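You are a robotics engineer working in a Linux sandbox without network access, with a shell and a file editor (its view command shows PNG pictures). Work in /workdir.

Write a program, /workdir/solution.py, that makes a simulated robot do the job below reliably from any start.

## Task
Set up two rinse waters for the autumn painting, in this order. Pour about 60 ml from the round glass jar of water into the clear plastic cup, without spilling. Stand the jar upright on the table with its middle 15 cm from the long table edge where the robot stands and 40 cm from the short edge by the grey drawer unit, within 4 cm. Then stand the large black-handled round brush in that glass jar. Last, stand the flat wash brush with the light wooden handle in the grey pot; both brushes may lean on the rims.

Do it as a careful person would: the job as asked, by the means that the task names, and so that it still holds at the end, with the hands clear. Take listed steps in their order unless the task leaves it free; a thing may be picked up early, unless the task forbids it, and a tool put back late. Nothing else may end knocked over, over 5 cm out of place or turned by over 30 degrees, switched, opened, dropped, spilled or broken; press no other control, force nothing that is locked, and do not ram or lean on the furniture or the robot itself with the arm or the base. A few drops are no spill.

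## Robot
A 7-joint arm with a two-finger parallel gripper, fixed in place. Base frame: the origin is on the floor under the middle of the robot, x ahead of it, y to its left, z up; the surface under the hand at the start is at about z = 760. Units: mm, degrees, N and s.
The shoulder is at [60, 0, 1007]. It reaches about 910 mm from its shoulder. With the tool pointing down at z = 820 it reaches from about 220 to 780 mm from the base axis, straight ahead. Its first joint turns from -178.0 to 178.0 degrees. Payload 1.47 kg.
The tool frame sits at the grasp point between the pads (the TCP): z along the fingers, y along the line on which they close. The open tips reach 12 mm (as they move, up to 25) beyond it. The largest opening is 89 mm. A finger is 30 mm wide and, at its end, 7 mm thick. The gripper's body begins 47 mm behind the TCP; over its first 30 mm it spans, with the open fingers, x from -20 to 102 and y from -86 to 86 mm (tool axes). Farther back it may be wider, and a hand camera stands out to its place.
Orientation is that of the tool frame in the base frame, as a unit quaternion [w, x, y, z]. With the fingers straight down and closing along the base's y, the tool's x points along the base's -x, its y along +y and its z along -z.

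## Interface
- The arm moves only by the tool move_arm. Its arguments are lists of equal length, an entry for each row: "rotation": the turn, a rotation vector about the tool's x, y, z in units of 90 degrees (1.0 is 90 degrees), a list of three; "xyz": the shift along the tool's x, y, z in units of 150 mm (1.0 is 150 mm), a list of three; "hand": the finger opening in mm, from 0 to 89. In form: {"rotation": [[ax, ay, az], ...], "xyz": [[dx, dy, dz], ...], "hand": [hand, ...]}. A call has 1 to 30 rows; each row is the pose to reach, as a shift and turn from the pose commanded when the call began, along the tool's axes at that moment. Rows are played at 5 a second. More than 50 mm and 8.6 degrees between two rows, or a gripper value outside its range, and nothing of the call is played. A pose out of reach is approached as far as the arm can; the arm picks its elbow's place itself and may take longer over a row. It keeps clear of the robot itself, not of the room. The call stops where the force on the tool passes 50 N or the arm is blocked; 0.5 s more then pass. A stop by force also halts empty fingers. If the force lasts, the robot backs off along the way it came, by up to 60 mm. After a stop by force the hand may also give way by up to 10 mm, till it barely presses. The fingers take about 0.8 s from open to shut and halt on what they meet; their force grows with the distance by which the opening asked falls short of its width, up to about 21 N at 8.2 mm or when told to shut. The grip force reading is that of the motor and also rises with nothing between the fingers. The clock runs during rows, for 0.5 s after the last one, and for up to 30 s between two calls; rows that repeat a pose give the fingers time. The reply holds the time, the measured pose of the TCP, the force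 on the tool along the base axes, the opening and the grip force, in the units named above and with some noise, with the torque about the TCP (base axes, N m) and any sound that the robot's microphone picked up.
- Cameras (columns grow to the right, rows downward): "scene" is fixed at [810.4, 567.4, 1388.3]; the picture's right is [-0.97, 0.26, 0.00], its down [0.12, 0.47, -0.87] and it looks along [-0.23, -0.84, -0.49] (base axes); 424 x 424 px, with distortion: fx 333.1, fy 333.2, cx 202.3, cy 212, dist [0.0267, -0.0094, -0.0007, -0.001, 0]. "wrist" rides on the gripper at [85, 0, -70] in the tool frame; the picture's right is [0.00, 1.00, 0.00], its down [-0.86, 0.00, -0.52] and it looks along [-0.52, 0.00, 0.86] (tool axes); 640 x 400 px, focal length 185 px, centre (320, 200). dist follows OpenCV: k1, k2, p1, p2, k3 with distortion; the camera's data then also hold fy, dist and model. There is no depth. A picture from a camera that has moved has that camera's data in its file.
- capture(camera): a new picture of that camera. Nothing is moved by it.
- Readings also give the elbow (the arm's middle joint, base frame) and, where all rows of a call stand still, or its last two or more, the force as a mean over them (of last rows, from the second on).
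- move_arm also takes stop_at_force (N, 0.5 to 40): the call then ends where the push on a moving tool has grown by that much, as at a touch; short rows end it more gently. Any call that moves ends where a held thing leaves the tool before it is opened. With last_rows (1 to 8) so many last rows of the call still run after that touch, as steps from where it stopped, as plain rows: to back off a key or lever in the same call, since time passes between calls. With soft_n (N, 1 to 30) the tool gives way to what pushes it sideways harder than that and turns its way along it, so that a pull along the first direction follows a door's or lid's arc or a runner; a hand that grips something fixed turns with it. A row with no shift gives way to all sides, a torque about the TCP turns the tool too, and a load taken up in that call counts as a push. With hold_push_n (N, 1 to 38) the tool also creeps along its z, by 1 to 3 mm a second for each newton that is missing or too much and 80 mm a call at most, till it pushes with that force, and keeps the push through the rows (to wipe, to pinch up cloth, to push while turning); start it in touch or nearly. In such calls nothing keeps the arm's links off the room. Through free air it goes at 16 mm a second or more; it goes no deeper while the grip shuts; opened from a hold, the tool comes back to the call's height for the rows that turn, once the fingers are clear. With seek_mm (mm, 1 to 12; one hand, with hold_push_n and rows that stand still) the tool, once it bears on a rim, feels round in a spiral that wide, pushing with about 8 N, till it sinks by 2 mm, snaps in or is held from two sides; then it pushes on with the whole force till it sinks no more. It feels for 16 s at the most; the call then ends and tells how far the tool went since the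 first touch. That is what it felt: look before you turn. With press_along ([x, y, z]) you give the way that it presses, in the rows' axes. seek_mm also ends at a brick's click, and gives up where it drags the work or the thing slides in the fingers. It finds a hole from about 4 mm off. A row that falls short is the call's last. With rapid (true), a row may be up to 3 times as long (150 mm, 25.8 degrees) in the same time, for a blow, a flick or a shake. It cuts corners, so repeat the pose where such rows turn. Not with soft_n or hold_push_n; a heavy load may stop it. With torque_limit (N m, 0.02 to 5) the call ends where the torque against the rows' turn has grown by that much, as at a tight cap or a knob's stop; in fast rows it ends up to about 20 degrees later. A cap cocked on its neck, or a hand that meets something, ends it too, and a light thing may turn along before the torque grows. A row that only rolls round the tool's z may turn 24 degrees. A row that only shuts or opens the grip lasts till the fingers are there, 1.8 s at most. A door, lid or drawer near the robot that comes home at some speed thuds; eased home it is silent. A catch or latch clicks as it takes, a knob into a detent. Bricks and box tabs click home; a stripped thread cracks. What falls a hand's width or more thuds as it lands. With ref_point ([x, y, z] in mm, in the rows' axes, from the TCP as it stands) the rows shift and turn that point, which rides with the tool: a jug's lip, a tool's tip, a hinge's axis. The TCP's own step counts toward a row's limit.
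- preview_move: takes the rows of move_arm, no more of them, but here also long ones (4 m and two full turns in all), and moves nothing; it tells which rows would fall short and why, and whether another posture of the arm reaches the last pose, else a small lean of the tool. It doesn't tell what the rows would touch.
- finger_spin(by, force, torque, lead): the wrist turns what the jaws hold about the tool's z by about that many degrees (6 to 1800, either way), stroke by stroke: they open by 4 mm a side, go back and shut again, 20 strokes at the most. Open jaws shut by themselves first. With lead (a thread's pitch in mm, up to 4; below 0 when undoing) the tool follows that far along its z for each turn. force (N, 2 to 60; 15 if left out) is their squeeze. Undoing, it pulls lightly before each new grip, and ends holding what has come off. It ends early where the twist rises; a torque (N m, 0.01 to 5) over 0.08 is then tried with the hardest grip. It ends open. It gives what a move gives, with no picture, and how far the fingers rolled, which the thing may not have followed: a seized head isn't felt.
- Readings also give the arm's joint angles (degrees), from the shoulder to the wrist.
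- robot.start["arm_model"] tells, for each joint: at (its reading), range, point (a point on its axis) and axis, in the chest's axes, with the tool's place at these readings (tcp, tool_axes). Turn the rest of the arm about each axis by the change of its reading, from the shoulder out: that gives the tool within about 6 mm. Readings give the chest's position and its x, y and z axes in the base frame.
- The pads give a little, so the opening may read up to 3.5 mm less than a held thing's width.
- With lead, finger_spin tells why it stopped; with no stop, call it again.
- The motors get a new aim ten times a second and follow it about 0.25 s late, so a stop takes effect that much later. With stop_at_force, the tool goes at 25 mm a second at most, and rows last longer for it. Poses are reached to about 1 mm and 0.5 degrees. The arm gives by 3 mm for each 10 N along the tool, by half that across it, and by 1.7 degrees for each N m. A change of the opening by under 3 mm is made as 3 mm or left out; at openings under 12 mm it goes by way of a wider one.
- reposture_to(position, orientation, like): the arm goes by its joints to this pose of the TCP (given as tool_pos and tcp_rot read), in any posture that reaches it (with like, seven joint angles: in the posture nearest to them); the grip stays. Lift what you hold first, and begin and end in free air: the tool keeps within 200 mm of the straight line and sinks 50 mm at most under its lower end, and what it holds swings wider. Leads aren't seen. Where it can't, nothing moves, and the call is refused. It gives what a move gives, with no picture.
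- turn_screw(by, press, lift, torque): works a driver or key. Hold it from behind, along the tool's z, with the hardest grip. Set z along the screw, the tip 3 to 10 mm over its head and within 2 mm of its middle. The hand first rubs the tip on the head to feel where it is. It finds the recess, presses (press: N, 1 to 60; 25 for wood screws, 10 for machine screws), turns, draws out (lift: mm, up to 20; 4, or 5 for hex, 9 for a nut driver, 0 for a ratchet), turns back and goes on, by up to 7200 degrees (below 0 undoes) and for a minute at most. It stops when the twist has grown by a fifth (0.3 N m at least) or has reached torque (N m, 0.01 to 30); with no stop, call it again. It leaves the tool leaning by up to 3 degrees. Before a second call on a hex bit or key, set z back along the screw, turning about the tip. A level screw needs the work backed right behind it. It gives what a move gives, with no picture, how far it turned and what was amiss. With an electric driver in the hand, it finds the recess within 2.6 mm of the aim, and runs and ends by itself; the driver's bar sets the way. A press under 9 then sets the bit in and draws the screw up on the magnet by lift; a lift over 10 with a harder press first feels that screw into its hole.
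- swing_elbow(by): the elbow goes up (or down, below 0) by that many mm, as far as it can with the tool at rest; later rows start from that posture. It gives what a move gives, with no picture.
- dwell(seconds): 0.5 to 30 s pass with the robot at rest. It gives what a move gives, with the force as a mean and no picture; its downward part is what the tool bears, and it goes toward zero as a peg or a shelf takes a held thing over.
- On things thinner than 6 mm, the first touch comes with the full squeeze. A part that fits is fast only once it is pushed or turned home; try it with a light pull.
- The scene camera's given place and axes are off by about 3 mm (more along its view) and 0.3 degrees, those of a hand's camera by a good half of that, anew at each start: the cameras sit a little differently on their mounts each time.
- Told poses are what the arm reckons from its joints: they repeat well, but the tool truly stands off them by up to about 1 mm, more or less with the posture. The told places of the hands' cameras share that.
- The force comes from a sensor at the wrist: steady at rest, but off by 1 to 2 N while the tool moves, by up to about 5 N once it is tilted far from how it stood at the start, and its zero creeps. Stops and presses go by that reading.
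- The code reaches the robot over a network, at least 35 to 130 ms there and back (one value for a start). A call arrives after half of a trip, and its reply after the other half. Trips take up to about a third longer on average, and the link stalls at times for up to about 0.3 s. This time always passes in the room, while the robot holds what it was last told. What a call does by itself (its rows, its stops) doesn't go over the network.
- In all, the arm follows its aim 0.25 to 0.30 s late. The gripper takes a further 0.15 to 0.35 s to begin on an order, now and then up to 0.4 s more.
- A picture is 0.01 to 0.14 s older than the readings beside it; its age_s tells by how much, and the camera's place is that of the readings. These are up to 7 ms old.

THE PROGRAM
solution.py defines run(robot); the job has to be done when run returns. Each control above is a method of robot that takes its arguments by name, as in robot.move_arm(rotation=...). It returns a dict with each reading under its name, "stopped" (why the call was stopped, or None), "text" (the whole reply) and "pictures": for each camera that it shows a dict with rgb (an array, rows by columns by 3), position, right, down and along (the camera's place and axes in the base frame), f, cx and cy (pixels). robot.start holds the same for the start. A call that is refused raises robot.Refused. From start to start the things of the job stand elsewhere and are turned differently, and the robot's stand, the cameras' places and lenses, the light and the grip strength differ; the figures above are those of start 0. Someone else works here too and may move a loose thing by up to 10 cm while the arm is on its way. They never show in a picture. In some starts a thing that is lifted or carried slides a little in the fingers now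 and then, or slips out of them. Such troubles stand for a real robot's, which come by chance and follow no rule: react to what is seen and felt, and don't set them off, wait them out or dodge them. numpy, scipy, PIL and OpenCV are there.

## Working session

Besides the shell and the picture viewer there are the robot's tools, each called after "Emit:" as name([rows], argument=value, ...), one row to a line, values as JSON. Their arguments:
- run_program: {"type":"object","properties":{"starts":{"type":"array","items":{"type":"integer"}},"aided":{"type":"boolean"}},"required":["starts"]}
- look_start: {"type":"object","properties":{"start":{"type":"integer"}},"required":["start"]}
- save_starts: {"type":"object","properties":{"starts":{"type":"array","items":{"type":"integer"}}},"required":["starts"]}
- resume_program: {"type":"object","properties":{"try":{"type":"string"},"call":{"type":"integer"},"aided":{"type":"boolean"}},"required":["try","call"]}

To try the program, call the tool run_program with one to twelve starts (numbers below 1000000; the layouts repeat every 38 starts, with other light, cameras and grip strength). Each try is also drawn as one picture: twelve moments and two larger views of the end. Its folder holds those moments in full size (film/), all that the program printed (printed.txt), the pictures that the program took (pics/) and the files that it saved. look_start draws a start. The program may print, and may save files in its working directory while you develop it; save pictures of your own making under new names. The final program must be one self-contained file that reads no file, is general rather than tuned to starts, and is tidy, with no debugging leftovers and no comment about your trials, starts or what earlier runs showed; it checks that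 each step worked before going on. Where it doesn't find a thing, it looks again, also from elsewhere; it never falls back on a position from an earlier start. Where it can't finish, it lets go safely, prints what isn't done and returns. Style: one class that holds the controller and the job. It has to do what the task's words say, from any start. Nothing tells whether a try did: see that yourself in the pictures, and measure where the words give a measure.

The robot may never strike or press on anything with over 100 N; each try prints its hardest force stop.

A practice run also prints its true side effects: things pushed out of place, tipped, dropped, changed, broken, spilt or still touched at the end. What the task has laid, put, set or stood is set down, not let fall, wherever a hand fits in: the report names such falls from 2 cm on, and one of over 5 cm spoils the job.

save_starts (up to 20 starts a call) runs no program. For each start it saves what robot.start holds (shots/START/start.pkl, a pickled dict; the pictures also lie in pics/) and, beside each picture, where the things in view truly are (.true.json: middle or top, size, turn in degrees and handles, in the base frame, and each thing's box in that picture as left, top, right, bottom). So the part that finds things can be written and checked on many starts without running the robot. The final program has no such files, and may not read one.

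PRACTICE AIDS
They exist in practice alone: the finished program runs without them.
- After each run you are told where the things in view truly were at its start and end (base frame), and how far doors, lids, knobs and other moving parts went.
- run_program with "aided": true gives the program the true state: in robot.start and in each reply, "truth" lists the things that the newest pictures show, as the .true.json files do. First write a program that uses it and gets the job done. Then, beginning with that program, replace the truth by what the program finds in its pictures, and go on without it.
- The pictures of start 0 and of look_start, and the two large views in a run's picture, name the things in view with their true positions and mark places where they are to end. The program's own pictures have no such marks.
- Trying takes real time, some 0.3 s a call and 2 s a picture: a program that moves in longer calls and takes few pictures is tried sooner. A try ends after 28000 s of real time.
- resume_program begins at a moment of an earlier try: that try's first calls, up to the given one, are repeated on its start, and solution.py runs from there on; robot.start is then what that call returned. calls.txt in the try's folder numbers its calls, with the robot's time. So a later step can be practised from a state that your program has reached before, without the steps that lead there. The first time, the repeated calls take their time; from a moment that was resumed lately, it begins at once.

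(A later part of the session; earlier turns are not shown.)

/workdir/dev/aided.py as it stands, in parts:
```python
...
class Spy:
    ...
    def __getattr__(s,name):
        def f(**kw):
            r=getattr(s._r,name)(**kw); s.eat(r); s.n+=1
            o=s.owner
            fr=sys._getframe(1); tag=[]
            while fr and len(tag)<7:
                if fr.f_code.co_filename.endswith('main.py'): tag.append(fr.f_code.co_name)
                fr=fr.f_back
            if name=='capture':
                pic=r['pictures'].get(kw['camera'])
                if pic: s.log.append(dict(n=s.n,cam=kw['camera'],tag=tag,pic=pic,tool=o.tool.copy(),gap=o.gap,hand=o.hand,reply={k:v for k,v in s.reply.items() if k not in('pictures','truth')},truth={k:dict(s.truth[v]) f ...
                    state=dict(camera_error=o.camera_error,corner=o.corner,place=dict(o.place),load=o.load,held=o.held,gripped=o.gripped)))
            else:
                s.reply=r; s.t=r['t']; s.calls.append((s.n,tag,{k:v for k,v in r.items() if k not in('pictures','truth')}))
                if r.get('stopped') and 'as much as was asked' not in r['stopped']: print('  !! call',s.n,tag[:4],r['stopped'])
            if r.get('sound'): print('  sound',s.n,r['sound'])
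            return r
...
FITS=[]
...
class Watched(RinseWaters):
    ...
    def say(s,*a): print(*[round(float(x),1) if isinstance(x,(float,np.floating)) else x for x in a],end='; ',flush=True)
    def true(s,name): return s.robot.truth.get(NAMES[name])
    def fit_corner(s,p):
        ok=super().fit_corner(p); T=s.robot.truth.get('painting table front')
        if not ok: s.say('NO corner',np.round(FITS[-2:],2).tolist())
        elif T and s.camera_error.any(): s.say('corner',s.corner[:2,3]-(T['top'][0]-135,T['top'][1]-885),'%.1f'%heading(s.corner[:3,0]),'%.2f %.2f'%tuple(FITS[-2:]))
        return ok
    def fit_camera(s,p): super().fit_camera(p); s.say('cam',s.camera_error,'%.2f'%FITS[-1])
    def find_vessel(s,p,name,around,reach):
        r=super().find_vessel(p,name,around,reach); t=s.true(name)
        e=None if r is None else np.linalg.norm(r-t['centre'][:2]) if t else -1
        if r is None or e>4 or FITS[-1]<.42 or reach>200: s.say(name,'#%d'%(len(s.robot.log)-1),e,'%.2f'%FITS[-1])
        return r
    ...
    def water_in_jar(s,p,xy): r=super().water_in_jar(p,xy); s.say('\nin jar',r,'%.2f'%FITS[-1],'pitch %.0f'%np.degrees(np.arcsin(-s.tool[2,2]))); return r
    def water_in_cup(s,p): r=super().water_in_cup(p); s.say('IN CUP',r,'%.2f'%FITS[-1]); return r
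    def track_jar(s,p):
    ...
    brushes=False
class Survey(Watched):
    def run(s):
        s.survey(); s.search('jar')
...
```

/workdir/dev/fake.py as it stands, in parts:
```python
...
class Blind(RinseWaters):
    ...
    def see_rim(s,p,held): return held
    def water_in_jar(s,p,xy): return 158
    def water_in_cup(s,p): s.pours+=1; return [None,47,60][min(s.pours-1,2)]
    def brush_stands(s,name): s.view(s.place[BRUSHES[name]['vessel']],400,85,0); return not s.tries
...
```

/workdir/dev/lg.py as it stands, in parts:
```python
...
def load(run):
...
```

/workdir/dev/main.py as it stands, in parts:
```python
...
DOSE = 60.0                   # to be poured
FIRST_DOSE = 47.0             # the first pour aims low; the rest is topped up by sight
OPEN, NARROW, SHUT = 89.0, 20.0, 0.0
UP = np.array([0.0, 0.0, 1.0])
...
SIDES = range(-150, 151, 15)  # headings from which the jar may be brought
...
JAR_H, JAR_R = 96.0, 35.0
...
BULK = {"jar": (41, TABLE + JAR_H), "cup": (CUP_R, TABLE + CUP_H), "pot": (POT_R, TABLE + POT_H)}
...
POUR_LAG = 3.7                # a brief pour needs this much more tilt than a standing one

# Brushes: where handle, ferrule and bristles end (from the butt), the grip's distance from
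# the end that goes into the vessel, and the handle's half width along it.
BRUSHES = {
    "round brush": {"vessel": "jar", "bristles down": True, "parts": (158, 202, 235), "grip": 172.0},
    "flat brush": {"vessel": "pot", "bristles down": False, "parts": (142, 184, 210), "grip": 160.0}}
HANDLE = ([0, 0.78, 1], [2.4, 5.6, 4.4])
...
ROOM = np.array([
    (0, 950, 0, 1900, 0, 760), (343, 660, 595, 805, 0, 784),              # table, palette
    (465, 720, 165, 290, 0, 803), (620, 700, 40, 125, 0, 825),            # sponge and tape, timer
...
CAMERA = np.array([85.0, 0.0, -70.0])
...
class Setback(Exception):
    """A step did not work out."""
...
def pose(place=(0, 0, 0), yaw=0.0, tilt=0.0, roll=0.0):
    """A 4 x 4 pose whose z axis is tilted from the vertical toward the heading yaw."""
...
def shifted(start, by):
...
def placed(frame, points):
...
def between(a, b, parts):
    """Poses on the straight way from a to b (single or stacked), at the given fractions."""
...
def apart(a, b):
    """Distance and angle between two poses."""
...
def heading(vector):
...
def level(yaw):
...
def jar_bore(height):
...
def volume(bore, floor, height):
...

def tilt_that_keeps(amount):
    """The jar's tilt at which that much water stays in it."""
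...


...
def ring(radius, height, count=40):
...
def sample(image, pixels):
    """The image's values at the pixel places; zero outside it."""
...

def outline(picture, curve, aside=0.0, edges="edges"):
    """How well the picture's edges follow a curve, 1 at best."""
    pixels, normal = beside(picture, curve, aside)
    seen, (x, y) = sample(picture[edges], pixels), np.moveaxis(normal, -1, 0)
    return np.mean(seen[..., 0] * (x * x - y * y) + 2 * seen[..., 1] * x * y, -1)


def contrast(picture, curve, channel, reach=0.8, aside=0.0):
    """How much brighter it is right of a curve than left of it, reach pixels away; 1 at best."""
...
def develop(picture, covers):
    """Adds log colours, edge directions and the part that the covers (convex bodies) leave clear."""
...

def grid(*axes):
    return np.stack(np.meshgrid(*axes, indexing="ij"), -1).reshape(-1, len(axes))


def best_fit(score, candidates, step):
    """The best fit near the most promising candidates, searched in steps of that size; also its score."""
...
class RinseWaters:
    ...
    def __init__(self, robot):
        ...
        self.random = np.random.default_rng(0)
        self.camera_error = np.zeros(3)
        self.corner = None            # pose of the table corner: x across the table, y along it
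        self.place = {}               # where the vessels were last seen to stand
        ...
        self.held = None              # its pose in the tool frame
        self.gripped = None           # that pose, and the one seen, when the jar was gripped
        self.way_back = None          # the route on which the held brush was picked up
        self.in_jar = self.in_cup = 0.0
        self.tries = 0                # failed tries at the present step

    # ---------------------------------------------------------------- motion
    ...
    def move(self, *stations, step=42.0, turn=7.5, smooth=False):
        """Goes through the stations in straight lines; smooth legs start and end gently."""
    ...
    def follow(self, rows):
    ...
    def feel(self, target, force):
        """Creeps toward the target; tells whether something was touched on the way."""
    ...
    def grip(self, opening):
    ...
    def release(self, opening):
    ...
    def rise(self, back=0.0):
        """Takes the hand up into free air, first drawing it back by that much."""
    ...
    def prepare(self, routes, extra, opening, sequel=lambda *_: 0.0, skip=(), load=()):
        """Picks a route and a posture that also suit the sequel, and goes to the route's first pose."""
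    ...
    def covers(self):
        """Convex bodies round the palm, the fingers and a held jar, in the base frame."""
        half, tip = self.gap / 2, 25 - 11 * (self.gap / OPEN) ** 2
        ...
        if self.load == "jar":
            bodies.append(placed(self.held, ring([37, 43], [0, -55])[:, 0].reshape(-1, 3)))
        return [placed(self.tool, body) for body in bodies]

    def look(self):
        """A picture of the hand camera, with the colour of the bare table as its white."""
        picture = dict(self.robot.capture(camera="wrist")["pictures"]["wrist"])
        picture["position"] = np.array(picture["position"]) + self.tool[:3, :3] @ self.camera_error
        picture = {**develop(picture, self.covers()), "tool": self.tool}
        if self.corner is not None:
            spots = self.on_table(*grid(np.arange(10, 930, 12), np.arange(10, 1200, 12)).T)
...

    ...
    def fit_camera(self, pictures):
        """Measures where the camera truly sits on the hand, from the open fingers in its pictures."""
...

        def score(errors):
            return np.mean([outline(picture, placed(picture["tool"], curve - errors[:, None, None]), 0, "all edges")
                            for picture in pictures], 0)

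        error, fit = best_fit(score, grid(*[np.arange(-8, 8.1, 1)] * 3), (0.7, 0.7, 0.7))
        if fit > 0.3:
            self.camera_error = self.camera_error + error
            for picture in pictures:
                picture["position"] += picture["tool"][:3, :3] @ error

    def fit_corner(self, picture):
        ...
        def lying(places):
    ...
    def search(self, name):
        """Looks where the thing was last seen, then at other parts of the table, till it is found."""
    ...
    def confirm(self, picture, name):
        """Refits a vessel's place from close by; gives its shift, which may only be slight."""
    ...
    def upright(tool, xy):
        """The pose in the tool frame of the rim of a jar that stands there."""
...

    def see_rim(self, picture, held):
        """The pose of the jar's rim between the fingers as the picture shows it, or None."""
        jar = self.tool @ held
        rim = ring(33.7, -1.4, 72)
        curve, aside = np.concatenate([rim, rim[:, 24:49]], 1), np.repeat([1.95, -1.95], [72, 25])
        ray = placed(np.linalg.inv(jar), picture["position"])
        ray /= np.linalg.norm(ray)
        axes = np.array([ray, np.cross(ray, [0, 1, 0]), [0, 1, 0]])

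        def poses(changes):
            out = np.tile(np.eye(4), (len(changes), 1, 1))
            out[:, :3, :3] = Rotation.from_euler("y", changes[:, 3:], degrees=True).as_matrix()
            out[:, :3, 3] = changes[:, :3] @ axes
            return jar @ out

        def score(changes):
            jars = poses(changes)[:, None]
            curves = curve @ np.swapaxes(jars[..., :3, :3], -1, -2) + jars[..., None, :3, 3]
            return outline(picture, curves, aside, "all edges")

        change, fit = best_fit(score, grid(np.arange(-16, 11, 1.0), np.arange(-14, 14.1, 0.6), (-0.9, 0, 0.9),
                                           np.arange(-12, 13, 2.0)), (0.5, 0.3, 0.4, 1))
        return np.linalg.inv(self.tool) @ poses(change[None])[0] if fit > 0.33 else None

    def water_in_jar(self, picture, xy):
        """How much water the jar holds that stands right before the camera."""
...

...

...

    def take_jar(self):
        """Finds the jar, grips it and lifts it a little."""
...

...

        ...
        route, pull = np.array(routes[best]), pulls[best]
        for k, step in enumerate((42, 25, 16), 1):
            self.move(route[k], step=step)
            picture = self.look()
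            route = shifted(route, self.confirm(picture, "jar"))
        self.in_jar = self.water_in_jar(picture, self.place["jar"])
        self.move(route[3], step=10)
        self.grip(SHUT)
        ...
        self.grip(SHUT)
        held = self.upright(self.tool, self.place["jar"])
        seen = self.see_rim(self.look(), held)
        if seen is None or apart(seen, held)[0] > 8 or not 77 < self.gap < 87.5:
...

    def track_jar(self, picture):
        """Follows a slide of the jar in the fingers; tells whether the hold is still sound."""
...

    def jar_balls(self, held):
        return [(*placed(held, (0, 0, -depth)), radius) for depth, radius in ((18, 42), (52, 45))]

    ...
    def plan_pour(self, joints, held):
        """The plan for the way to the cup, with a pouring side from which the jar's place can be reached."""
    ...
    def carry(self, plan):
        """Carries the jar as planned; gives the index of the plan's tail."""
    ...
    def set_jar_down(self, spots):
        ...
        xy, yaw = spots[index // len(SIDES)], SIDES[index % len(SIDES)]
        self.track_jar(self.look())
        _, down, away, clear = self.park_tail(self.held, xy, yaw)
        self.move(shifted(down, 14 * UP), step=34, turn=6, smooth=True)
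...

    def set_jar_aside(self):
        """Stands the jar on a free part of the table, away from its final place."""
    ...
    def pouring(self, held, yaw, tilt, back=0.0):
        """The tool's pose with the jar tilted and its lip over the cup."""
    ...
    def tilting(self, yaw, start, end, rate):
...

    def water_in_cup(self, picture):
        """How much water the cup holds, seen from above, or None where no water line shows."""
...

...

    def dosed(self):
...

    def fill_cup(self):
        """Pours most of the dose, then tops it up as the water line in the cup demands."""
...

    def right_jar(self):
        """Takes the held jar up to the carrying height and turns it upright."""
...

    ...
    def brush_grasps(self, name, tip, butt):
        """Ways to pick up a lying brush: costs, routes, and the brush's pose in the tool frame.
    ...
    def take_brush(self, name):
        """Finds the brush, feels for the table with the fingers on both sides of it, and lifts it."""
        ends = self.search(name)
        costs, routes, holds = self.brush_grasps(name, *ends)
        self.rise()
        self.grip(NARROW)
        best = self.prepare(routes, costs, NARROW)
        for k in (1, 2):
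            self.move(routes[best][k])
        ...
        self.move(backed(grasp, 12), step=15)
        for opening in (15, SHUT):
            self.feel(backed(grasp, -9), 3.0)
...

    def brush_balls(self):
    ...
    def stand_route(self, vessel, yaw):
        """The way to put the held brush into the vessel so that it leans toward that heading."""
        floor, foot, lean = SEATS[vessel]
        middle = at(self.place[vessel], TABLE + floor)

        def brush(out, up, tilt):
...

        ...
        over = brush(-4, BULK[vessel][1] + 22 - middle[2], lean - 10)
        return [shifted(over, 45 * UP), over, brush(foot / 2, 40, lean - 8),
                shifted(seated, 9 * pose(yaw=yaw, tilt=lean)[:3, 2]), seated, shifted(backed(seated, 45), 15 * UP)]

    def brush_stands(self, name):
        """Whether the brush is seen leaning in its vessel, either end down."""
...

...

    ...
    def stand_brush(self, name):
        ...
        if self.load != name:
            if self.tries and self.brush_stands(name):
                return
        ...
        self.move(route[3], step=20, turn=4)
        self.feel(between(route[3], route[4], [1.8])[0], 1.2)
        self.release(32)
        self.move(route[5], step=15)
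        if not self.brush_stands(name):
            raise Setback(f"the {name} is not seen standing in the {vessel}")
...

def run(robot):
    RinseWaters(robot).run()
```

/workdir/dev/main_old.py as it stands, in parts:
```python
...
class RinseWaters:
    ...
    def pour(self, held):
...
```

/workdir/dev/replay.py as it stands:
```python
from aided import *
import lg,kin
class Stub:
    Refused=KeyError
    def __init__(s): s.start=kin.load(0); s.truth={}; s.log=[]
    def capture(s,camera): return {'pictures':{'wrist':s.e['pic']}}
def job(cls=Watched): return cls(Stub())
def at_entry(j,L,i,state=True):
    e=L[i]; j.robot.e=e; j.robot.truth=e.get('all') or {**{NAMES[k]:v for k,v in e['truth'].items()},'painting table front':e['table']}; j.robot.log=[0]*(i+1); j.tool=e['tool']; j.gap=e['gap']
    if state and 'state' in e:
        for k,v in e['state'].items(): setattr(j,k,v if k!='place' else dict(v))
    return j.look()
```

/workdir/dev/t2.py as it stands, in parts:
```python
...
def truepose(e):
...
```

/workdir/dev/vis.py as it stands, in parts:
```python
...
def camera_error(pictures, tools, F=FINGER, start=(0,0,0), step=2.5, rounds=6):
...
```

View /workdir/m.png

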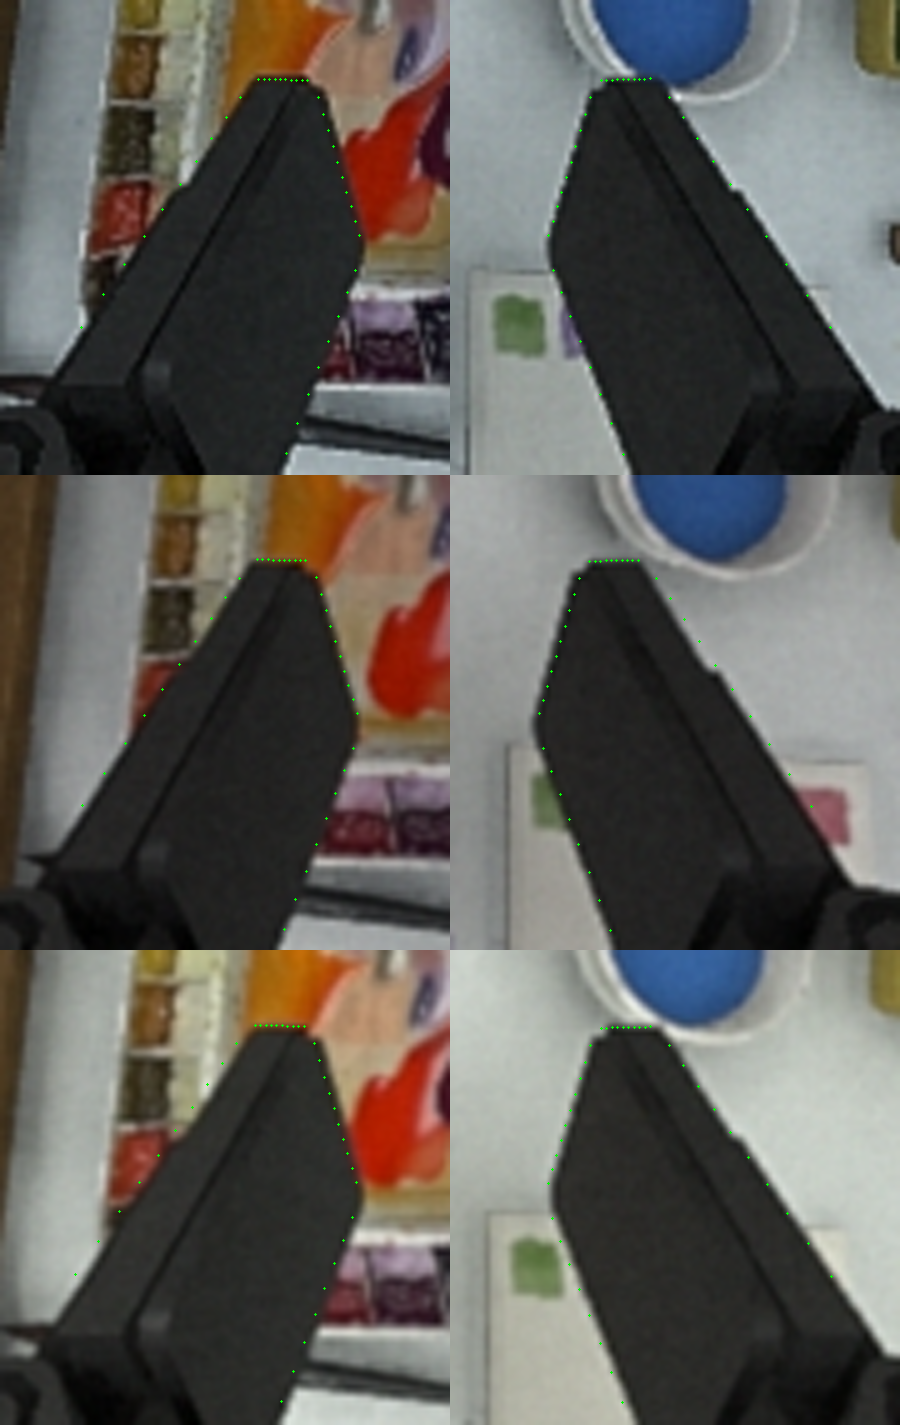

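```bash
cd /workdir/dev; python3 - <<'EOF'
from t2 import *
for run in ('011_start30','011_start0'):
    L=lg.load(run); print(run)
    for i,e in enumerate(L[:25]):
        p=e['pic']; T=e['tool']; R=T[:3,:3].T@np.array([p['right'],p['down'],p['along']]).T
        if i==0: R0=R
        print(i,e['tag'][1],placed(np.linalg.inv(T),p['position']),np.round(np.degrees(Rotation.from_matrix(R0.T@R).as_rotvec()),2).tolist(),p.get('age_s'))
print(p.keys(), e['reply'].keys())
EOF
```

```text
011_start30
0 survey [ 83.9   0.8 -70.3] [-0.0, -0.0, -0.0] 0.024
1 survey [ 85.6  -1.2 -70.5] [0.09, 0.01, 0.12] 0.031
2 view [ 85.9  -0.6 -69.6] [-0.02, -0.08, 0.02] 0.047
3 view [ 85.   -1.2 -70.3] [-0.07, -0.06, -0.01] 0.042
4 view [ 85.4  -0.6 -69.9] [0.1, -0.09, 0.04] 0.033
5 take_jar [ 85.   -1.1 -70.1] [0.12, -0.0, 0.04] 0.037
6 take_jar [ 83.9  -0.7 -68.8] [-0.07, -0.05, 0.01] 0.033
7 take_jar [ 85.   -1.2 -69.5] [-0.03, 0.02, -0.01] 0.033
8 take_jar [ 85.3  -0.6 -69.6] [0.01, -0.05, 0.03] 0.042
9 take_jar [ 85.7  -0.4 -69.3] [-0.02, -0.13, -0.04] 0.037
10 fill_cup [ 85.3   0.2 -69.4] [0.11, 0.03, 0.03] 0.034
11 fill_cup [ 86.2   0.6 -70.1] [0.09, 0.01, 0.08] 0.033
12 fill_cup [ 86.4   0.3 -70.3] [0.04, 0.11, 0.02] 0.04
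13 fill_cup [ 86.2   0.5 -70.5] [0.08, -0.04, 0.01] 0.05
14 set_jar_down [ 85.5  -0.2 -69.3] [0.07, -0.04, -0.08] 0.04
15 park_jar [ 85.4   0.2 -69.4] [0.17, -0.03, -0.01] 0.027
16 view [ 86.4  -0.6 -69.8] [0.09, -0.08, 0.04] 0.052
17 take_brush [ 85.6   0.6 -69.9] [0.03, 0.06, 0.0] 0.051
18 take_brush [ 85.8   0.8 -69.6] [-0.02, 0.05, 0.1] 0.035
19 view [ 85.2   0.4 -69.9] [-0.01, -0.13, 0.19] 0.042
20 view [ 86.    0.7 -69.9] [0.07, -0.04, 0.06] 0.041
21 view [ 84.9  -0.9 -70.1] [0.01, -0.11, -0.02] 0.05
22 view [ 85.3  -1.  -69.9] [0.05, -0.1, 0.02] 0.032
23 take_brush [ 85.8   0.8 -69.8] [-0.01, -0.0, 0.12] 0.042
24 take_brush [ 85.9   0.6 -70. ] [-0.02, 0.08, -0.04] 0.039
011_start0
0 survey [ 86.   -0.2 -70.2] [0.0, 0.0, 0.0] 0.02
1 survey [ 83.9   0.5 -70.8] [0.15, -0.03, -0.01] 0.046
2 view [ 82.6   1.3 -71. ] [0.03, -0.05, 0.15] 0.033
3 view [ 84.1  -0.7 -70.7] [0.12, -0.15, -0.06] 0.018
4 view [ 84.2  -0.3 -71.1] [0.16, -0.09, -0.0] 0.035
5 take_jar [ 84.2  -0.2 -71.4] [0.16, -0.11, 0.0] 0.041
6 take_jar [ 84.3  -0.2 -71.5] [0.11, -0.07, -0.09] 0.04
7 take_jar [ 83.9  -0.1 -71.4] [0.1, -0.03, -0.03] 0.029
8 take_jar [ 84.3   0.1 -71.6] [0.12, -0.11, 0.0] 0.031
9 take_jar [ 84.1   0.  -71.5] [0.09, -0.1, -0.01] 0.025
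10 fill_cup [ 84.1  -0.3 -71.2] [0.12, -0.1, 0.04] 0.02
11 fill_cup [ 84.1  -0.4 -70.3] [0.06, -0.06, -0.1] 0.026
12 fill_cup [ 83.8  -0.7 -70.7] [0.17, 0.03, -0.05] 0.042
13 fill_cup [ 83.8  -0.4 -70.9] [0.05, -0.01, -0.0] 0.039
14 set_jar_down [ 84.2   0.3 -71.5] [0.06, -0.1, -0.0] 0.043
15 park_jar [ 84.    0.4 -71.5] [0.08, -0.1, 0.06] 0.036
16 view [ 84.6  -0.4 -70.4] [-0.02, -0.06, 0.05] 0.02
17 take_brush [ 84.1  -0.8 -70.2] [0.05, -0.06, 0.02] 0.021
18 take_brush [ 84.6  -1.5 -70.2] [0.06, -0.02, -0.04] 0.017
19 stand_brush [ 84.6  -0.2 -69.2] [0.07, -0.06, -0.04] 0.033
20 stand_brush [ 84.8  -0.3 -69.4] [0.06, -0.01, -0.05] 0.027
21 stand_brush [ 85.7  -0.9 -71.1] [0.08, -0.04, 0.05] 0.02
22 stand_brush [ 84.9  -0.8 -69.5] [-0.0, 0.07, 0.01] 0.026
23 stand_brush [ 85.2  -1.5 -69.7] [0.12, -0.02, 0.01] 0.013
24 stand_brush [ 85.1   0.1 -69.3] [0.08, -0.1, -0.01] 0.027
dict_keys(['position', 'right', 'down', 'along', 'f', 'cx', 'cy', 'age_s', 'rgb']) dict_keys(['stopped', 'text', 't', 'tool_pos', 'tcp_rot', 'contact_force', 'wrist_torque', 'finger_gap', 'grasp_force', 'joint angles', 'elbow', "joints allow a turn about the tool's z of", 'chest position', 'chest axes'])
```

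```bash
cd /workdir/dev; python3 - <<'EOF'
s=open('main.py').read()
def rep(a,b,n=1):
    global s
    assert s.count(a)>=1,a
    if n==1: assert s.count(a)==1,a
    s=s.replace(a,b)
def between_(a,b,new):
    global s
    i=s.index(a); j=s.index(b,i); s=s[:i]+new+s[j:]
# camera
rep('''        self.camera_error = np.zeros(3)
''','''        self.camera = CAMERA          # the hand camera's place in the tool frame
''')
rep('''        picture = dict(self.robot.capture(camera="wrist")["pictures"]["wrist"])
        picture["position"] = np.array(picture["position"]) + self.tool[:3, :3] @ self.camera_error
        picture = {**develop(picture, self.covers()), "tool": self.tool}
''','''        picture = self.robot.capture(camera="wrist")["pictures"]["wrist"]
        picture = develop({**picture, "tool": self.tool, "position": placed(self.tool, self.camera)}, self.covers())
''')
rep('''            return np.mean([outline(picture, placed(picture["tool"], curve - errors[:, None, None]), 0, "all edges")
                            for picture in pictures], 0)
''','''            return np.mean([outline(unmasked(picture), placed(picture["tool"], curve - errors[:, None, None]))
                            for picture in pictures], 0)
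''')
rep('''            self.camera_error = self.camera_error + error
            for picture in pictures:
                picture["position"] += picture["tool"][:3, :3] @ error
''','''            self.camera = self.camera + error
            for picture in pictures:
                picture["position"] = placed(picture["tool"], self.camera)
''')
rep('''def outline(picture, curve, aside=0.0, edges="edges"):''','''def outline(picture, curve, aside=0.0):''')
rep('sample(picture[edges], pixels)','sample(picture["edges"], pixels)')
rep('''def grid(*axes):''','''def unmasked(picture):
    return {**picture, "clear": np.ones_like(picture["clear"]), "edges": picture["all edges"]}


def grid(*axes):''')
rep('''def tilt_that_keeps(''','''def height_in_jar(amount):
    heights = np.arange(4.0, JAR_H, 2)
    return np.interp(amount, [volume(jar_bore, 4, height) for height in heights], heights)


def tilt_that_keeps(''')
rep('''        self.gripped = None           # that pose, and the one seen, when the jar was gripped
''','''        self.gripped = None           # that pose when the jar was gripped
''')
rep('''        self.in_jar = self.in_cup = 0.0
''','''        self.in_jar = self.in_cup = 0.0
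        self.steepest = None          # the jar's tilt at the last pour
''')
rep('FIRST_DOSE = 47.0 ','FIRST_DOSE = 42.0 ')
between_('    def see_rim(','    def take_jar(','''    def see_rim(self, picture, held):
        """The jar's pose in the tool frame, shifted to where the picture shows its rim."""
        jar, picture = self.tool @ held, unmasked(picture)
        rim = placed(jar, ring(33.7, -1.4, 72))
        curve, aside = np.concatenate([rim, rim[:, 24:49]], 1), np.repeat([1.95, -2.4], [72, 25])
        ray = picture["position"] - jar[:3, 3]
        ray /= np.linalg.norm(ray)
        axes = np.array([ray, np.cross(ray, jar[:3, 1]), jar[:3, 1]])
        shift, fit = best_fit(lambda shifts: outline(picture, curve + (shifts @ axes)[:, None, None], aside),
                              grid(np.arange(-16, 11, 1.0), np.arange(-18, 18.1, 0.5), (-1.5, 0, 1.5)), (0.5, 0.3, 0.4))
        return np.linalg.inv(self.tool) @ shifted(jar, shift @ axes) if fit > 0.33 else None

    def see_water(self, picture, held, tilts, heights):
        """The tilt of the near-upright jar and the height of its water that suit the water line, or None."""
        jar, picture = self.tool @ held, unmasked(picture)
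        frame = pose(jar[:3, 3], heading(jar[:3, 1]) - 90)
        options = grid(tilts, heights)
        tilt, height = np.radians(options[:, 0]), options[:, 1]
        middles = (height - JAR_H)[:, None] * np.c_[np.sin(tilt), 0 * tilt, np.cos(tilt)]
        far_sides = ring(jar_bore(height), 0, 72)[:, :, np.r_[0:18, 55:72]] + middles[:, None, None]
        fits = contrast(picture, placed(frame, far_sides), 0)
        return options[np.argmax(fits)] if fits.max() > 0.2 else None

''')
between_('''        for k, step in enumerate((42, 25, 16), 1):''','''        self.move(route[3], step=10)''','''        for k, step in enumerate((42, 25, 16), 1):
            self.move(route[k], step=step)
            route = shifted(route, self.confirm(self.look(), "jar"))
''')
between_('''        held = self.upright(self.tool, self.place["jar"])
        seen =''','    def jar_balls(','''        picture, expected = self.look(), self.upright(self.tool, self.place["jar"])
        held = self.see_rim(picture, expected)
        sound = held is not None and apart(held, expected)[0] < 8 and 77 < self.gap < 87.5
        water = self.see_water(picture, held, [0], np.arange(12, 75, 0.2)) if sound else None
        if water is None:
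            self.grip(OPEN)
            raise Setback("no water is seen in the jar" if sound else "the jar is not held well")
        self.load, self.held, self.gripped = "jar", held, held
        self.in_jar = volume(jar_bore, 4, water[1])
        del self.place["jar"]
        self.move(shifted(self.tool, 35 * UP), step=16, smooth=True)

    def jar_slid(self, picture):
        seen = self.see_rim(picture, self.held)
        return seen is None or apart(seen, self.held)[0] > 1.8

    def track_jar(self):
        """Follows a slide of the near-upright jar in the fingers; tells whether the hold is still sound."""
        picture = self.look()
        for _ in range(3 if self.jar_slid(picture) else 0):
            held = self.see_rim(picture, self.held)
            water = None if held is None else self.see_water(
                picture, held, np.arange(-20, 20, 0.2), [height_in_jar(self.in_jar)])
            if water is None:
                return False
            jar = self.tool @ held
            self.held = np.linalg.inv(self.tool) @ pose(jar[:3, 3], heading(jar[:3, 1]) - 90, water[0])
        shift, turn = apart(self.held, self.gripped)
        return shift < 14 and turn < 11

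''')
rep('self.track_jar(self.look())\n        _, down','self.track_jar()\n        _, down')
between_('    def fill_cup(','    def right_jar(','''    def pour(self, yaw):
        """Pours most of the dose and tops it up as the water line in the cup demands.

        Begins and ends with the jar upright; ends early where the jar slides in the fingers."""
        rest = min(50.0, tilt_that_keeps(self.in_jar) - 12)
        swing = np.linspace(0, rest, 13)
        self.move(*[shifted(self.pouring(self.held, yaw, tilt, 8), (25 + tilt / 2) * UP) for tilt in swing], turn=4.5)
        picture = self.look()
        self.confirm(picture, "cup")
        for _ in range(0 if self.jar_slid(picture) else 5):
            self.move(self.pouring(self.held, yaw, rest, 8), step=12, turn=3)
            picture = self.look()
            self.confirm(picture, "cup")
            seen = self.water_in_cup(picture) or 0.0
            self.in_jar, self.in_cup = self.in_jar + self.in_cup - seen, seen
            if self.dosed() or self.jar_slid(picture):
                break
            onset = tilt_that_keeps(self.in_jar) + POUR_LAG
            more = tilt_that_keeps(self.in_jar + seen - (DOSE if seen > 20 else FIRST_DOSE)) + POUR_LAG - onset
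            end = (self.steepest or onset) + more
            if end > min(onset + more + 10, 100):
                raise Setback("no water arrives in the cup")
            self.steepest = end
            self.move(self.pouring(self.held, yaw, rest), step=6)
            self.follow(self.tilting(yaw, rest, end, 10) + [self.pouring(self.held, yaw, end)] * 6
                        + self.tilting(yaw, end, rest, 35))
        self.move(*[shifted(self.pouring(self.held, yaw, tilt, 8), 25 * UP) for tilt in swing[::-1]], step=12, turn=4.5)

    def fill_cup(self):
        if self.load != "jar":
            self.take_jar()
        yaw = SIDES[self.carry(self.plan_pour(self.joints, self.held))]
        for _ in range(5):
            if not self.track_jar():
                self.set_jar_aside()
                raise Setback("the jar slid too far in the fingers")
            self.pour(yaw)
            if self.dosed():
                return
        raise Setback("the cup does not fill")

''')
# brushes
rep('''    "round brush": {"vessel": "jar", "bristles down": True, "parts": (158, 202, 235), "grip": 172.0},
    "flat brush": {"vessel": "pot", "bristles down": False, "parts": (142, 184, 210), "grip": 160.0}}''',
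'''    "round brush": {"vessel": "jar", "bristles down": True, "parts": (158, 202, 235), "grip": 172, "opening": 17},
    "flat brush": {"vessel": "pot", "bristles down": False, "parts": (142, 184, 210), "grip": 160, "opening": 21}}''')
rep('''# Brushes: where handle, ferrule and bristles end (from the butt), the grip's distance from
# the end that goes into the vessel, and the handle's half width along it.''','''# Brushes: where handle, ferrule and bristles end (from the butt), the grip's distance from the
# end that goes into the vessel, the fingers' opening for it, and the handle's half width along it.''')
rep('''        ends = self.search(name)
        costs, routes, holds = self.brush_grasps(name, *ends)
        self.rise()
        self.grip(NARROW)
        best = self.prepare(routes, costs, NARROW)
''','''        ends, narrow = self.search(name), BRUSHES[name]["opening"]
        costs, routes, holds = self.brush_grasps(name, *ends)
        self.rise()
        self.grip(narrow)
        best = self.prepare(routes, costs, narrow)
''')
rep('for opening in (15, SHUT):','for opening in (narrow - 3, SHUT):')
rep('''        return [shifted(over, 45 * UP), over, brush(''','''        outlook = shifted(brush(165, BULK[vessel][1] + 75 - middle[2], 62), 75 * level(yaw + 90))
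        return [outlook, over, brush(''')
rep('''        """The way to put the held brush into the vessel so that it leans toward that heading."""''',
'''        """The way to put the held brush into the vessel so that it leans toward that heading.

        It starts with the brush far aslant, so that the camera sees the vessel beside it."""''')
between_('''            if self.tries and self.brush_stands(name):''','''        self.feel(between(route[3]''','''            by_vessel = name in self.lying and np.linalg.norm(self.lying[name] - self.place[vessel]) < 100
            if by_vessel and self.brush_stands(name):
                return
            self.take_brush(name)
        headings = range(-180, 180, 15)
        routes = [self.stand_route(vessel, yaw) for yaw in headings]
        yaw = headings[self.prepare(routes, 0, 30, load=self.brush_balls())]
        self.confirm(self.look(), vessel)
        route = self.stand_route(vessel, yaw)
        self.move(route[1], step=25, turn=6)
        self.move(*route[2:4], step=20, turn=4)
        self.confirm(self.look(), vessel)
''')
rep('''        self.release(32)
''','''        self.release(32)
        self.lying[name] = self.place[vessel]
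''')
rep('''            bodies.append(placed(self.held, ring([37, 43], [0, -55])[:, 0].reshape(-1, 3)))
''','''            bodies.append(placed(self.held, ring([37, 43], [0, -55])[:, 0].reshape(-1, 3)))
        elif self.load:
            bodies.append(placed(self.held, ring([8, 8], [0, 235])[:, 0].reshape(-1, 3)))
''')
rep('the fingers and a held jar, in','the fingers and what they hold, in')
rep('(343, 660, 595, 805, 0, 784)','(340, 660, 595, 805, 0, 784)')
open('main.py','w').write(s)

s=open('aided.py').read()
rep('camera_error=o.camera_error,','camera=o.camera,in_jar=o.in_jar,')
rep("elif T and s.camera_error.any():","elif T and (s.camera!=CAMERA).any():")
rep("s.say('cam',s.camera_error,","s.say('cam',s.camera-CAMERA,")
between_("    def water_in_jar(","    def water_in_cup(","    def take_jar(s): super().take_jar(); s.say('\\nin jar',s.in_jar,'pitch %.0f'%np.degrees(np.arcsin(-s.tool[2,2])),'g%.1f'%s.gap)\n")
rep("s.say('IN CUP',r,'%.2f'%FITS[-1])","s.say('IN CUP',r,'%.2f'%FITS[-1],'after',s.steepest)")
between_("    def track_jar(","    def brush_stands(","""    def jar_slid(s,p):
        r=super().jar_slid(p)
        if r: s.say('SLID #%d g%.1f'%(len(s.robot.log)-1,s.gap),'%.2f'%FITS[-1])
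        return r
    def track_jar(s):
        r=super().track_jar(); t=s.true('jar'); J=s.tool@s.held; d=apart(s.held,s.gripped)
        if d[0]>0 or not r or FITS[-1]<.45: s.say('track',r,'%.1f/%.1f'%d,'tilt %.1f/%s'%(np.degrees(np.arccos(min(J[2,2],1))),t and t['tilt']),'g%.1f'%s.gap,'%.2f'%FITS[-1])
        return r
""")
rep("if r is None or e>4 or FITS[-1]<.42 or reach>200:","if r is None or e>3 or FITS[-1]<.42 or reach>200 or s.load in BRUSHES:")
between_("class Survey(","def run(robot","")
open('aided.py','w').write(s)
s=open('fake.py').read()
rep("    def water_in_jar(s,p,xy): return 158\n","    def see_water(s,p,*a): return 0,37.5\n")
open('fake.py','w').write(s)
EOF
cat > t3.py <<'EOF'
from t2 import *
import glob
f=lambda H:(H[:3,3],'%.1f'%np.degrees(np.arctan2(H[2,2],H[0,2])))
for run in sorted(glob.glob('/workdir/runs/01*')):
    run=run.split('/')[-1]; L=lg.load(run); j=job(RinseWaters); h0=None
    pics=[at_entry(j,L,i,False) for i in range(4)]; j.fit_camera(pics); print(run,j.camera-CAMERA,'%.2f'%FITS[-1]); sl=[]
    for i,e in enumerate(L):
        T=e['tool']
        if 70<e['gap']<88 and 'jar' in e['truth']:
            p=at_entry(j,L,i,False); J=truepose(e); H=np.linalg.inv(T)@J; t=e['truth']['jar']['tilt']
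            if h0 is None:
                held=j.upright(T,np.array(e['truth']['jar']['centre'][:2])) if e['truth']['jar']['centre'][2]<810 else H
                S=j.see_rim(p,held); h0=j.see_water(p,S,[0],np.arange(12,75,.2))[1]; j.held=j.gripped=S; j.in_jar=V=volume(jar_bore,4,h0)
                print(i,'grip true',*f(H),'seen',*f(S),'h %.1f V %.0f'%(h0,V),'%.2f'%FITS[-1])
            elif t<15:
                r=j.track_jar(); print(i,'   up true',*f(H),'seen',*f(j.held),r,'%.2f'%FITS[-1])
            else:
                S=j.see_rim(p,j.held); sl.append(S is not None and round(apart(S,j.held)[0],1)); j.in_jar=V-(100 if run=='011_start30' else 60)
    print('   shifts',np.array(sl))
EOF
python3 t3.py
```

```text
010_start0 [ 1.7  0.5 -1.7] 0.70
9 grip true [26.5 -1.3 -7.2] -20.3 seen [27.6 -0.3 -7.3] -20.3 h 37.2 V 157 0.62
10    up true [26.7  0.2 -6.8] -20.0 seen [26.  -0.5 -6.6] -21.8 True 0.59
15    up true [22.3 -0.5  1.4] -15.4 seen [20.  -0.1 -6.7] -26.2 True 0.60
   shifts [0.9 0.5 2.6 2.4]
010_start10 [0.4 1.1 0.6] 0.69
9 grip true [36.  -0.1 -9.5] -28.2 seen [35.4 -0.6 -8.9] -28.2 h 37.0 V 155 0.62
10    up true [35.5  0.4 -9.5] -27.8 seen [35.4 -0.6 -8.9] -28.2 True 0.65
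15    up true [34.6  0.  -9.2] -27.8 seen [35.4 -0.6 -8.9] -28.2 True 0.65
   shifts [0.7 0.8 0.8 0.8]
010_start2 [-0.5 -1.  -1.1] 0.69
9 grip true [35.3 -0.7 -7.8] -28.1 seen [35.4 -0.4 -7.7] -28.1 h 37.6 V 159 0.60
10    up true [33.9  0.1 -7.5] -28.3 seen [35.4 -0.4 -7.7] -28.1 True 0.61
15    up true [33.7 -0.9 -7.8] -28.1 seen [35.4 -0.4 -7.7] -28.1 True 0.61
   shifts [1.3 1.9 2.1 1.9]
010_start21 [ 0.2 -1.4  0.8] 0.69
9 grip true [36.1 -0.8 -8.2] -27.8 seen [37.4 -0.  -8.5] -27.8 h 38.4 V 163 0.62
10    up true [38.  -0.2 -8.6] -27.9 seen [37.4 -0.  -8.5] -27.8 True 0.66
15    up true [37.9 -0.3 -8.2] -28.1 seen [37.4 -0.  -8.5] -27.8 True 0.66
   shifts [1.  0.8 0.7 0.7]
010_start30 [-0.3 -0.8 -1.1] 0.67
9 grip true [36.5 -0.8 -4.7] -28.2 seen [38.1 -0.4 -5.9] -28.2 h 36.6 V 153 0.60
10    up true [36.8  0.1  5.8] -22.2 seen [36.8 -0.3  4.1] -24.6 True 0.48
15    up true [36.3 -0.4  4.6] -23.1 seen [36.8 -0.3  4.1] -24.6 True 0.50
   shifts [0.3 0.3 0.6 0.3]
010_start34 [-0.7  1.9  1.5] 0.65
9 grip true [35.7 -1.3 -8.8] -28.1 seen [37.3 -0.5 -8.8] -28.1 h 36.4 V 152 0.62
10    up true [35.6 -0.6  0.5] -24.8 seen [35.8 -0.3 -0.2] -26.0 True 0.58
15    up true [35.6 -0.1  0.4] -25.1 seen [35.8 -0.3 -0.2] -26.0 True 0.61
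   shifts [0.3 0.3 1.5 0.3]
011_start0 [ 1.7  0.6 -1.7] 0.71
9 grip true [ 36.3  -0.  -12.9] -28.0 seen [ 36.4   0.3 -12.9] -28.0 h 37.0 V 155 0.64
10    up true [ 35.9   0.4 -11.9] -28.0 seen [ 36.4   0.3 -12.9] -28.0 True 0.58
14    up true [ 35.8   0.2 -12.5] -27.8 seen [ 36.4   0.3 -12.9] -28.0 True 0.60
   shifts [0.4 0.9 0.6]
011_start30 [-0.3 -0.7 -1. ] 0.65
9 grip true [ 35.8  -0.3 -13.1] -28.1 seen [ 35.5  -0.2 -13.4] -28.1 h 39.2 V 167 0.61
10    up true [35.3  0.3 -5.2] -24.8 seen [36.3  0.4 -5.3] -24.4 True 0.59
14    up true [34.4  0.1  5.1] -25.0 seen [35.   0.2  4.4] -26.0 False 0.54
   shifts [0.1 0.2 2.5]
011_start7 [-0.6 -1.1 -0.5] 0.67
9 grip true [ 35.5   0.3 -13.5] -28.1 seen [ 34.3  -0.  -12.1] -28.1 h 39.0 V 166 0.57
10    up true [ 34.6   0.2 -13.2] -28.1 seen [ 34.3  -0.  -12.1] -28.1 True 0.56
14    up true [ 35.   -0.2 -12.3] -28.0 seen [ 34.3  -0.  -12.1] -28.1 True 0.63
   shifts [1.6 0.9 0.7]
```

```bash
cd /workdir/dev; python3 - <<'EOF'
s=open('main.py').read()
a='''        seen = self.see_rim(picture, self.held)
        return seen is None or apart(seen, self.held)[0] > 1.8
'''
b='''        """Whether the rim has moved in the fingers; along the line of sight it is seen less sharply."""
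        seen = self.see_rim(picture, self.held)
        if seen is None:
            return True
        shift, ray = (seen - self.held)[:3, 3], self.camera - self.held[:3, 3]
        return np.linalg.norm(shift - 0.75 * ray * (shift @ ray) / (ray @ ray)) > 1.1
'''
assert a in s
open('main.py','w').write(s.replace(a,b))
s=open('t3.py').read()
s=s.replace("sl.append(S is not None and round(apart(S,j.held)[0],1))","sh,ray=(S-j.held)[:3,3],j.camera-j.held[:3,3]; sl.append(np.linalg.norm(sh-.75*ray*(sh@ray)/(ray@ray)))")
open('t3.py','w').write(s)
EOF
python3 t3.py | grep shifts; python3 fake.py 0 30
```

```text
   shifts [0.5 0.4 2.6 2.4]
   shifts [0.5 0.7 0.8 0.6]
   shifts [0.8 1.  1.1 1. ]
   shifts [0.8 0.6 0.5 0.5]
   shifts [0.3 0.2 0.4 0.2]
   shifts [0.2 0.2 0.8 0.1]
   shifts [0.3 0.4 0.3]
   shifts [0.1 0.2 1.5]
   shifts [0.7 0.3 0.2]
start 0
  grasp pitch 20 held [ 30.1   0.2 -10.8]
  carry fill_cup cost 30 30
  carry set_jar_down cost 31 15
Done, with about 60 ml in the cup.
   cpu 12.5 sim 133
start 30
  grasp pitch 28 held [ 35.7  -0.  -13.9]
  carry fill_cup cost 40 45
  carry set_jar_down cost 42 30
Done, with about 60 ml in the cup.
   cpu 39.7 sim 143
```

```bash
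cd /workdir/dev; python3 - <<'EOF'
s=open('main.py').read()
def rep(a,b):
    global s
    assert a in s,a
    s=s.replace(a,b)
rep('def jar_slid(self, picture):','def jar_slid(self, picture, slack):')
rep('(ray @ ray)) > 1.1','(ray @ ray)) > slack')
rep('range(3 if self.jar_slid(picture) else 0)','range(3 if self.jar_slid(picture, 1.0) else 0)')
rep('self.jar_slid(picture)','self.jar_slid(picture, slack)')
rep('def pour(self, yaw):','def pour(self, yaw, slack):')
rep('''        for _ in range(5):
            if not self.track_jar():''','''        for slack in (1.3, 1.5, 1.8, 2.5, 3.5):
            if not self.track_jar():''')
rep('self.pour(yaw)','self.pour(yaw, slack)')
open('main.py','w').write(s)
s=open('aided.py').read()
rep('def jar_slid(s,p):','def jar_slid(s,p,k):'); rep('super().jar_slid(p)','super().jar_slid(p,k)')
open('aided.py','w').write(s)
EOF
python3 fake.py 0
```

```text
start 0
  grasp pitch 20 held [ 30.1   0.2 -10.8]
  carry fill_cup cost 30 30
  carry set_jar_down cost 31 15
Done, with about 60 ml in the cup.
   cpu 15.0 sim 133
```

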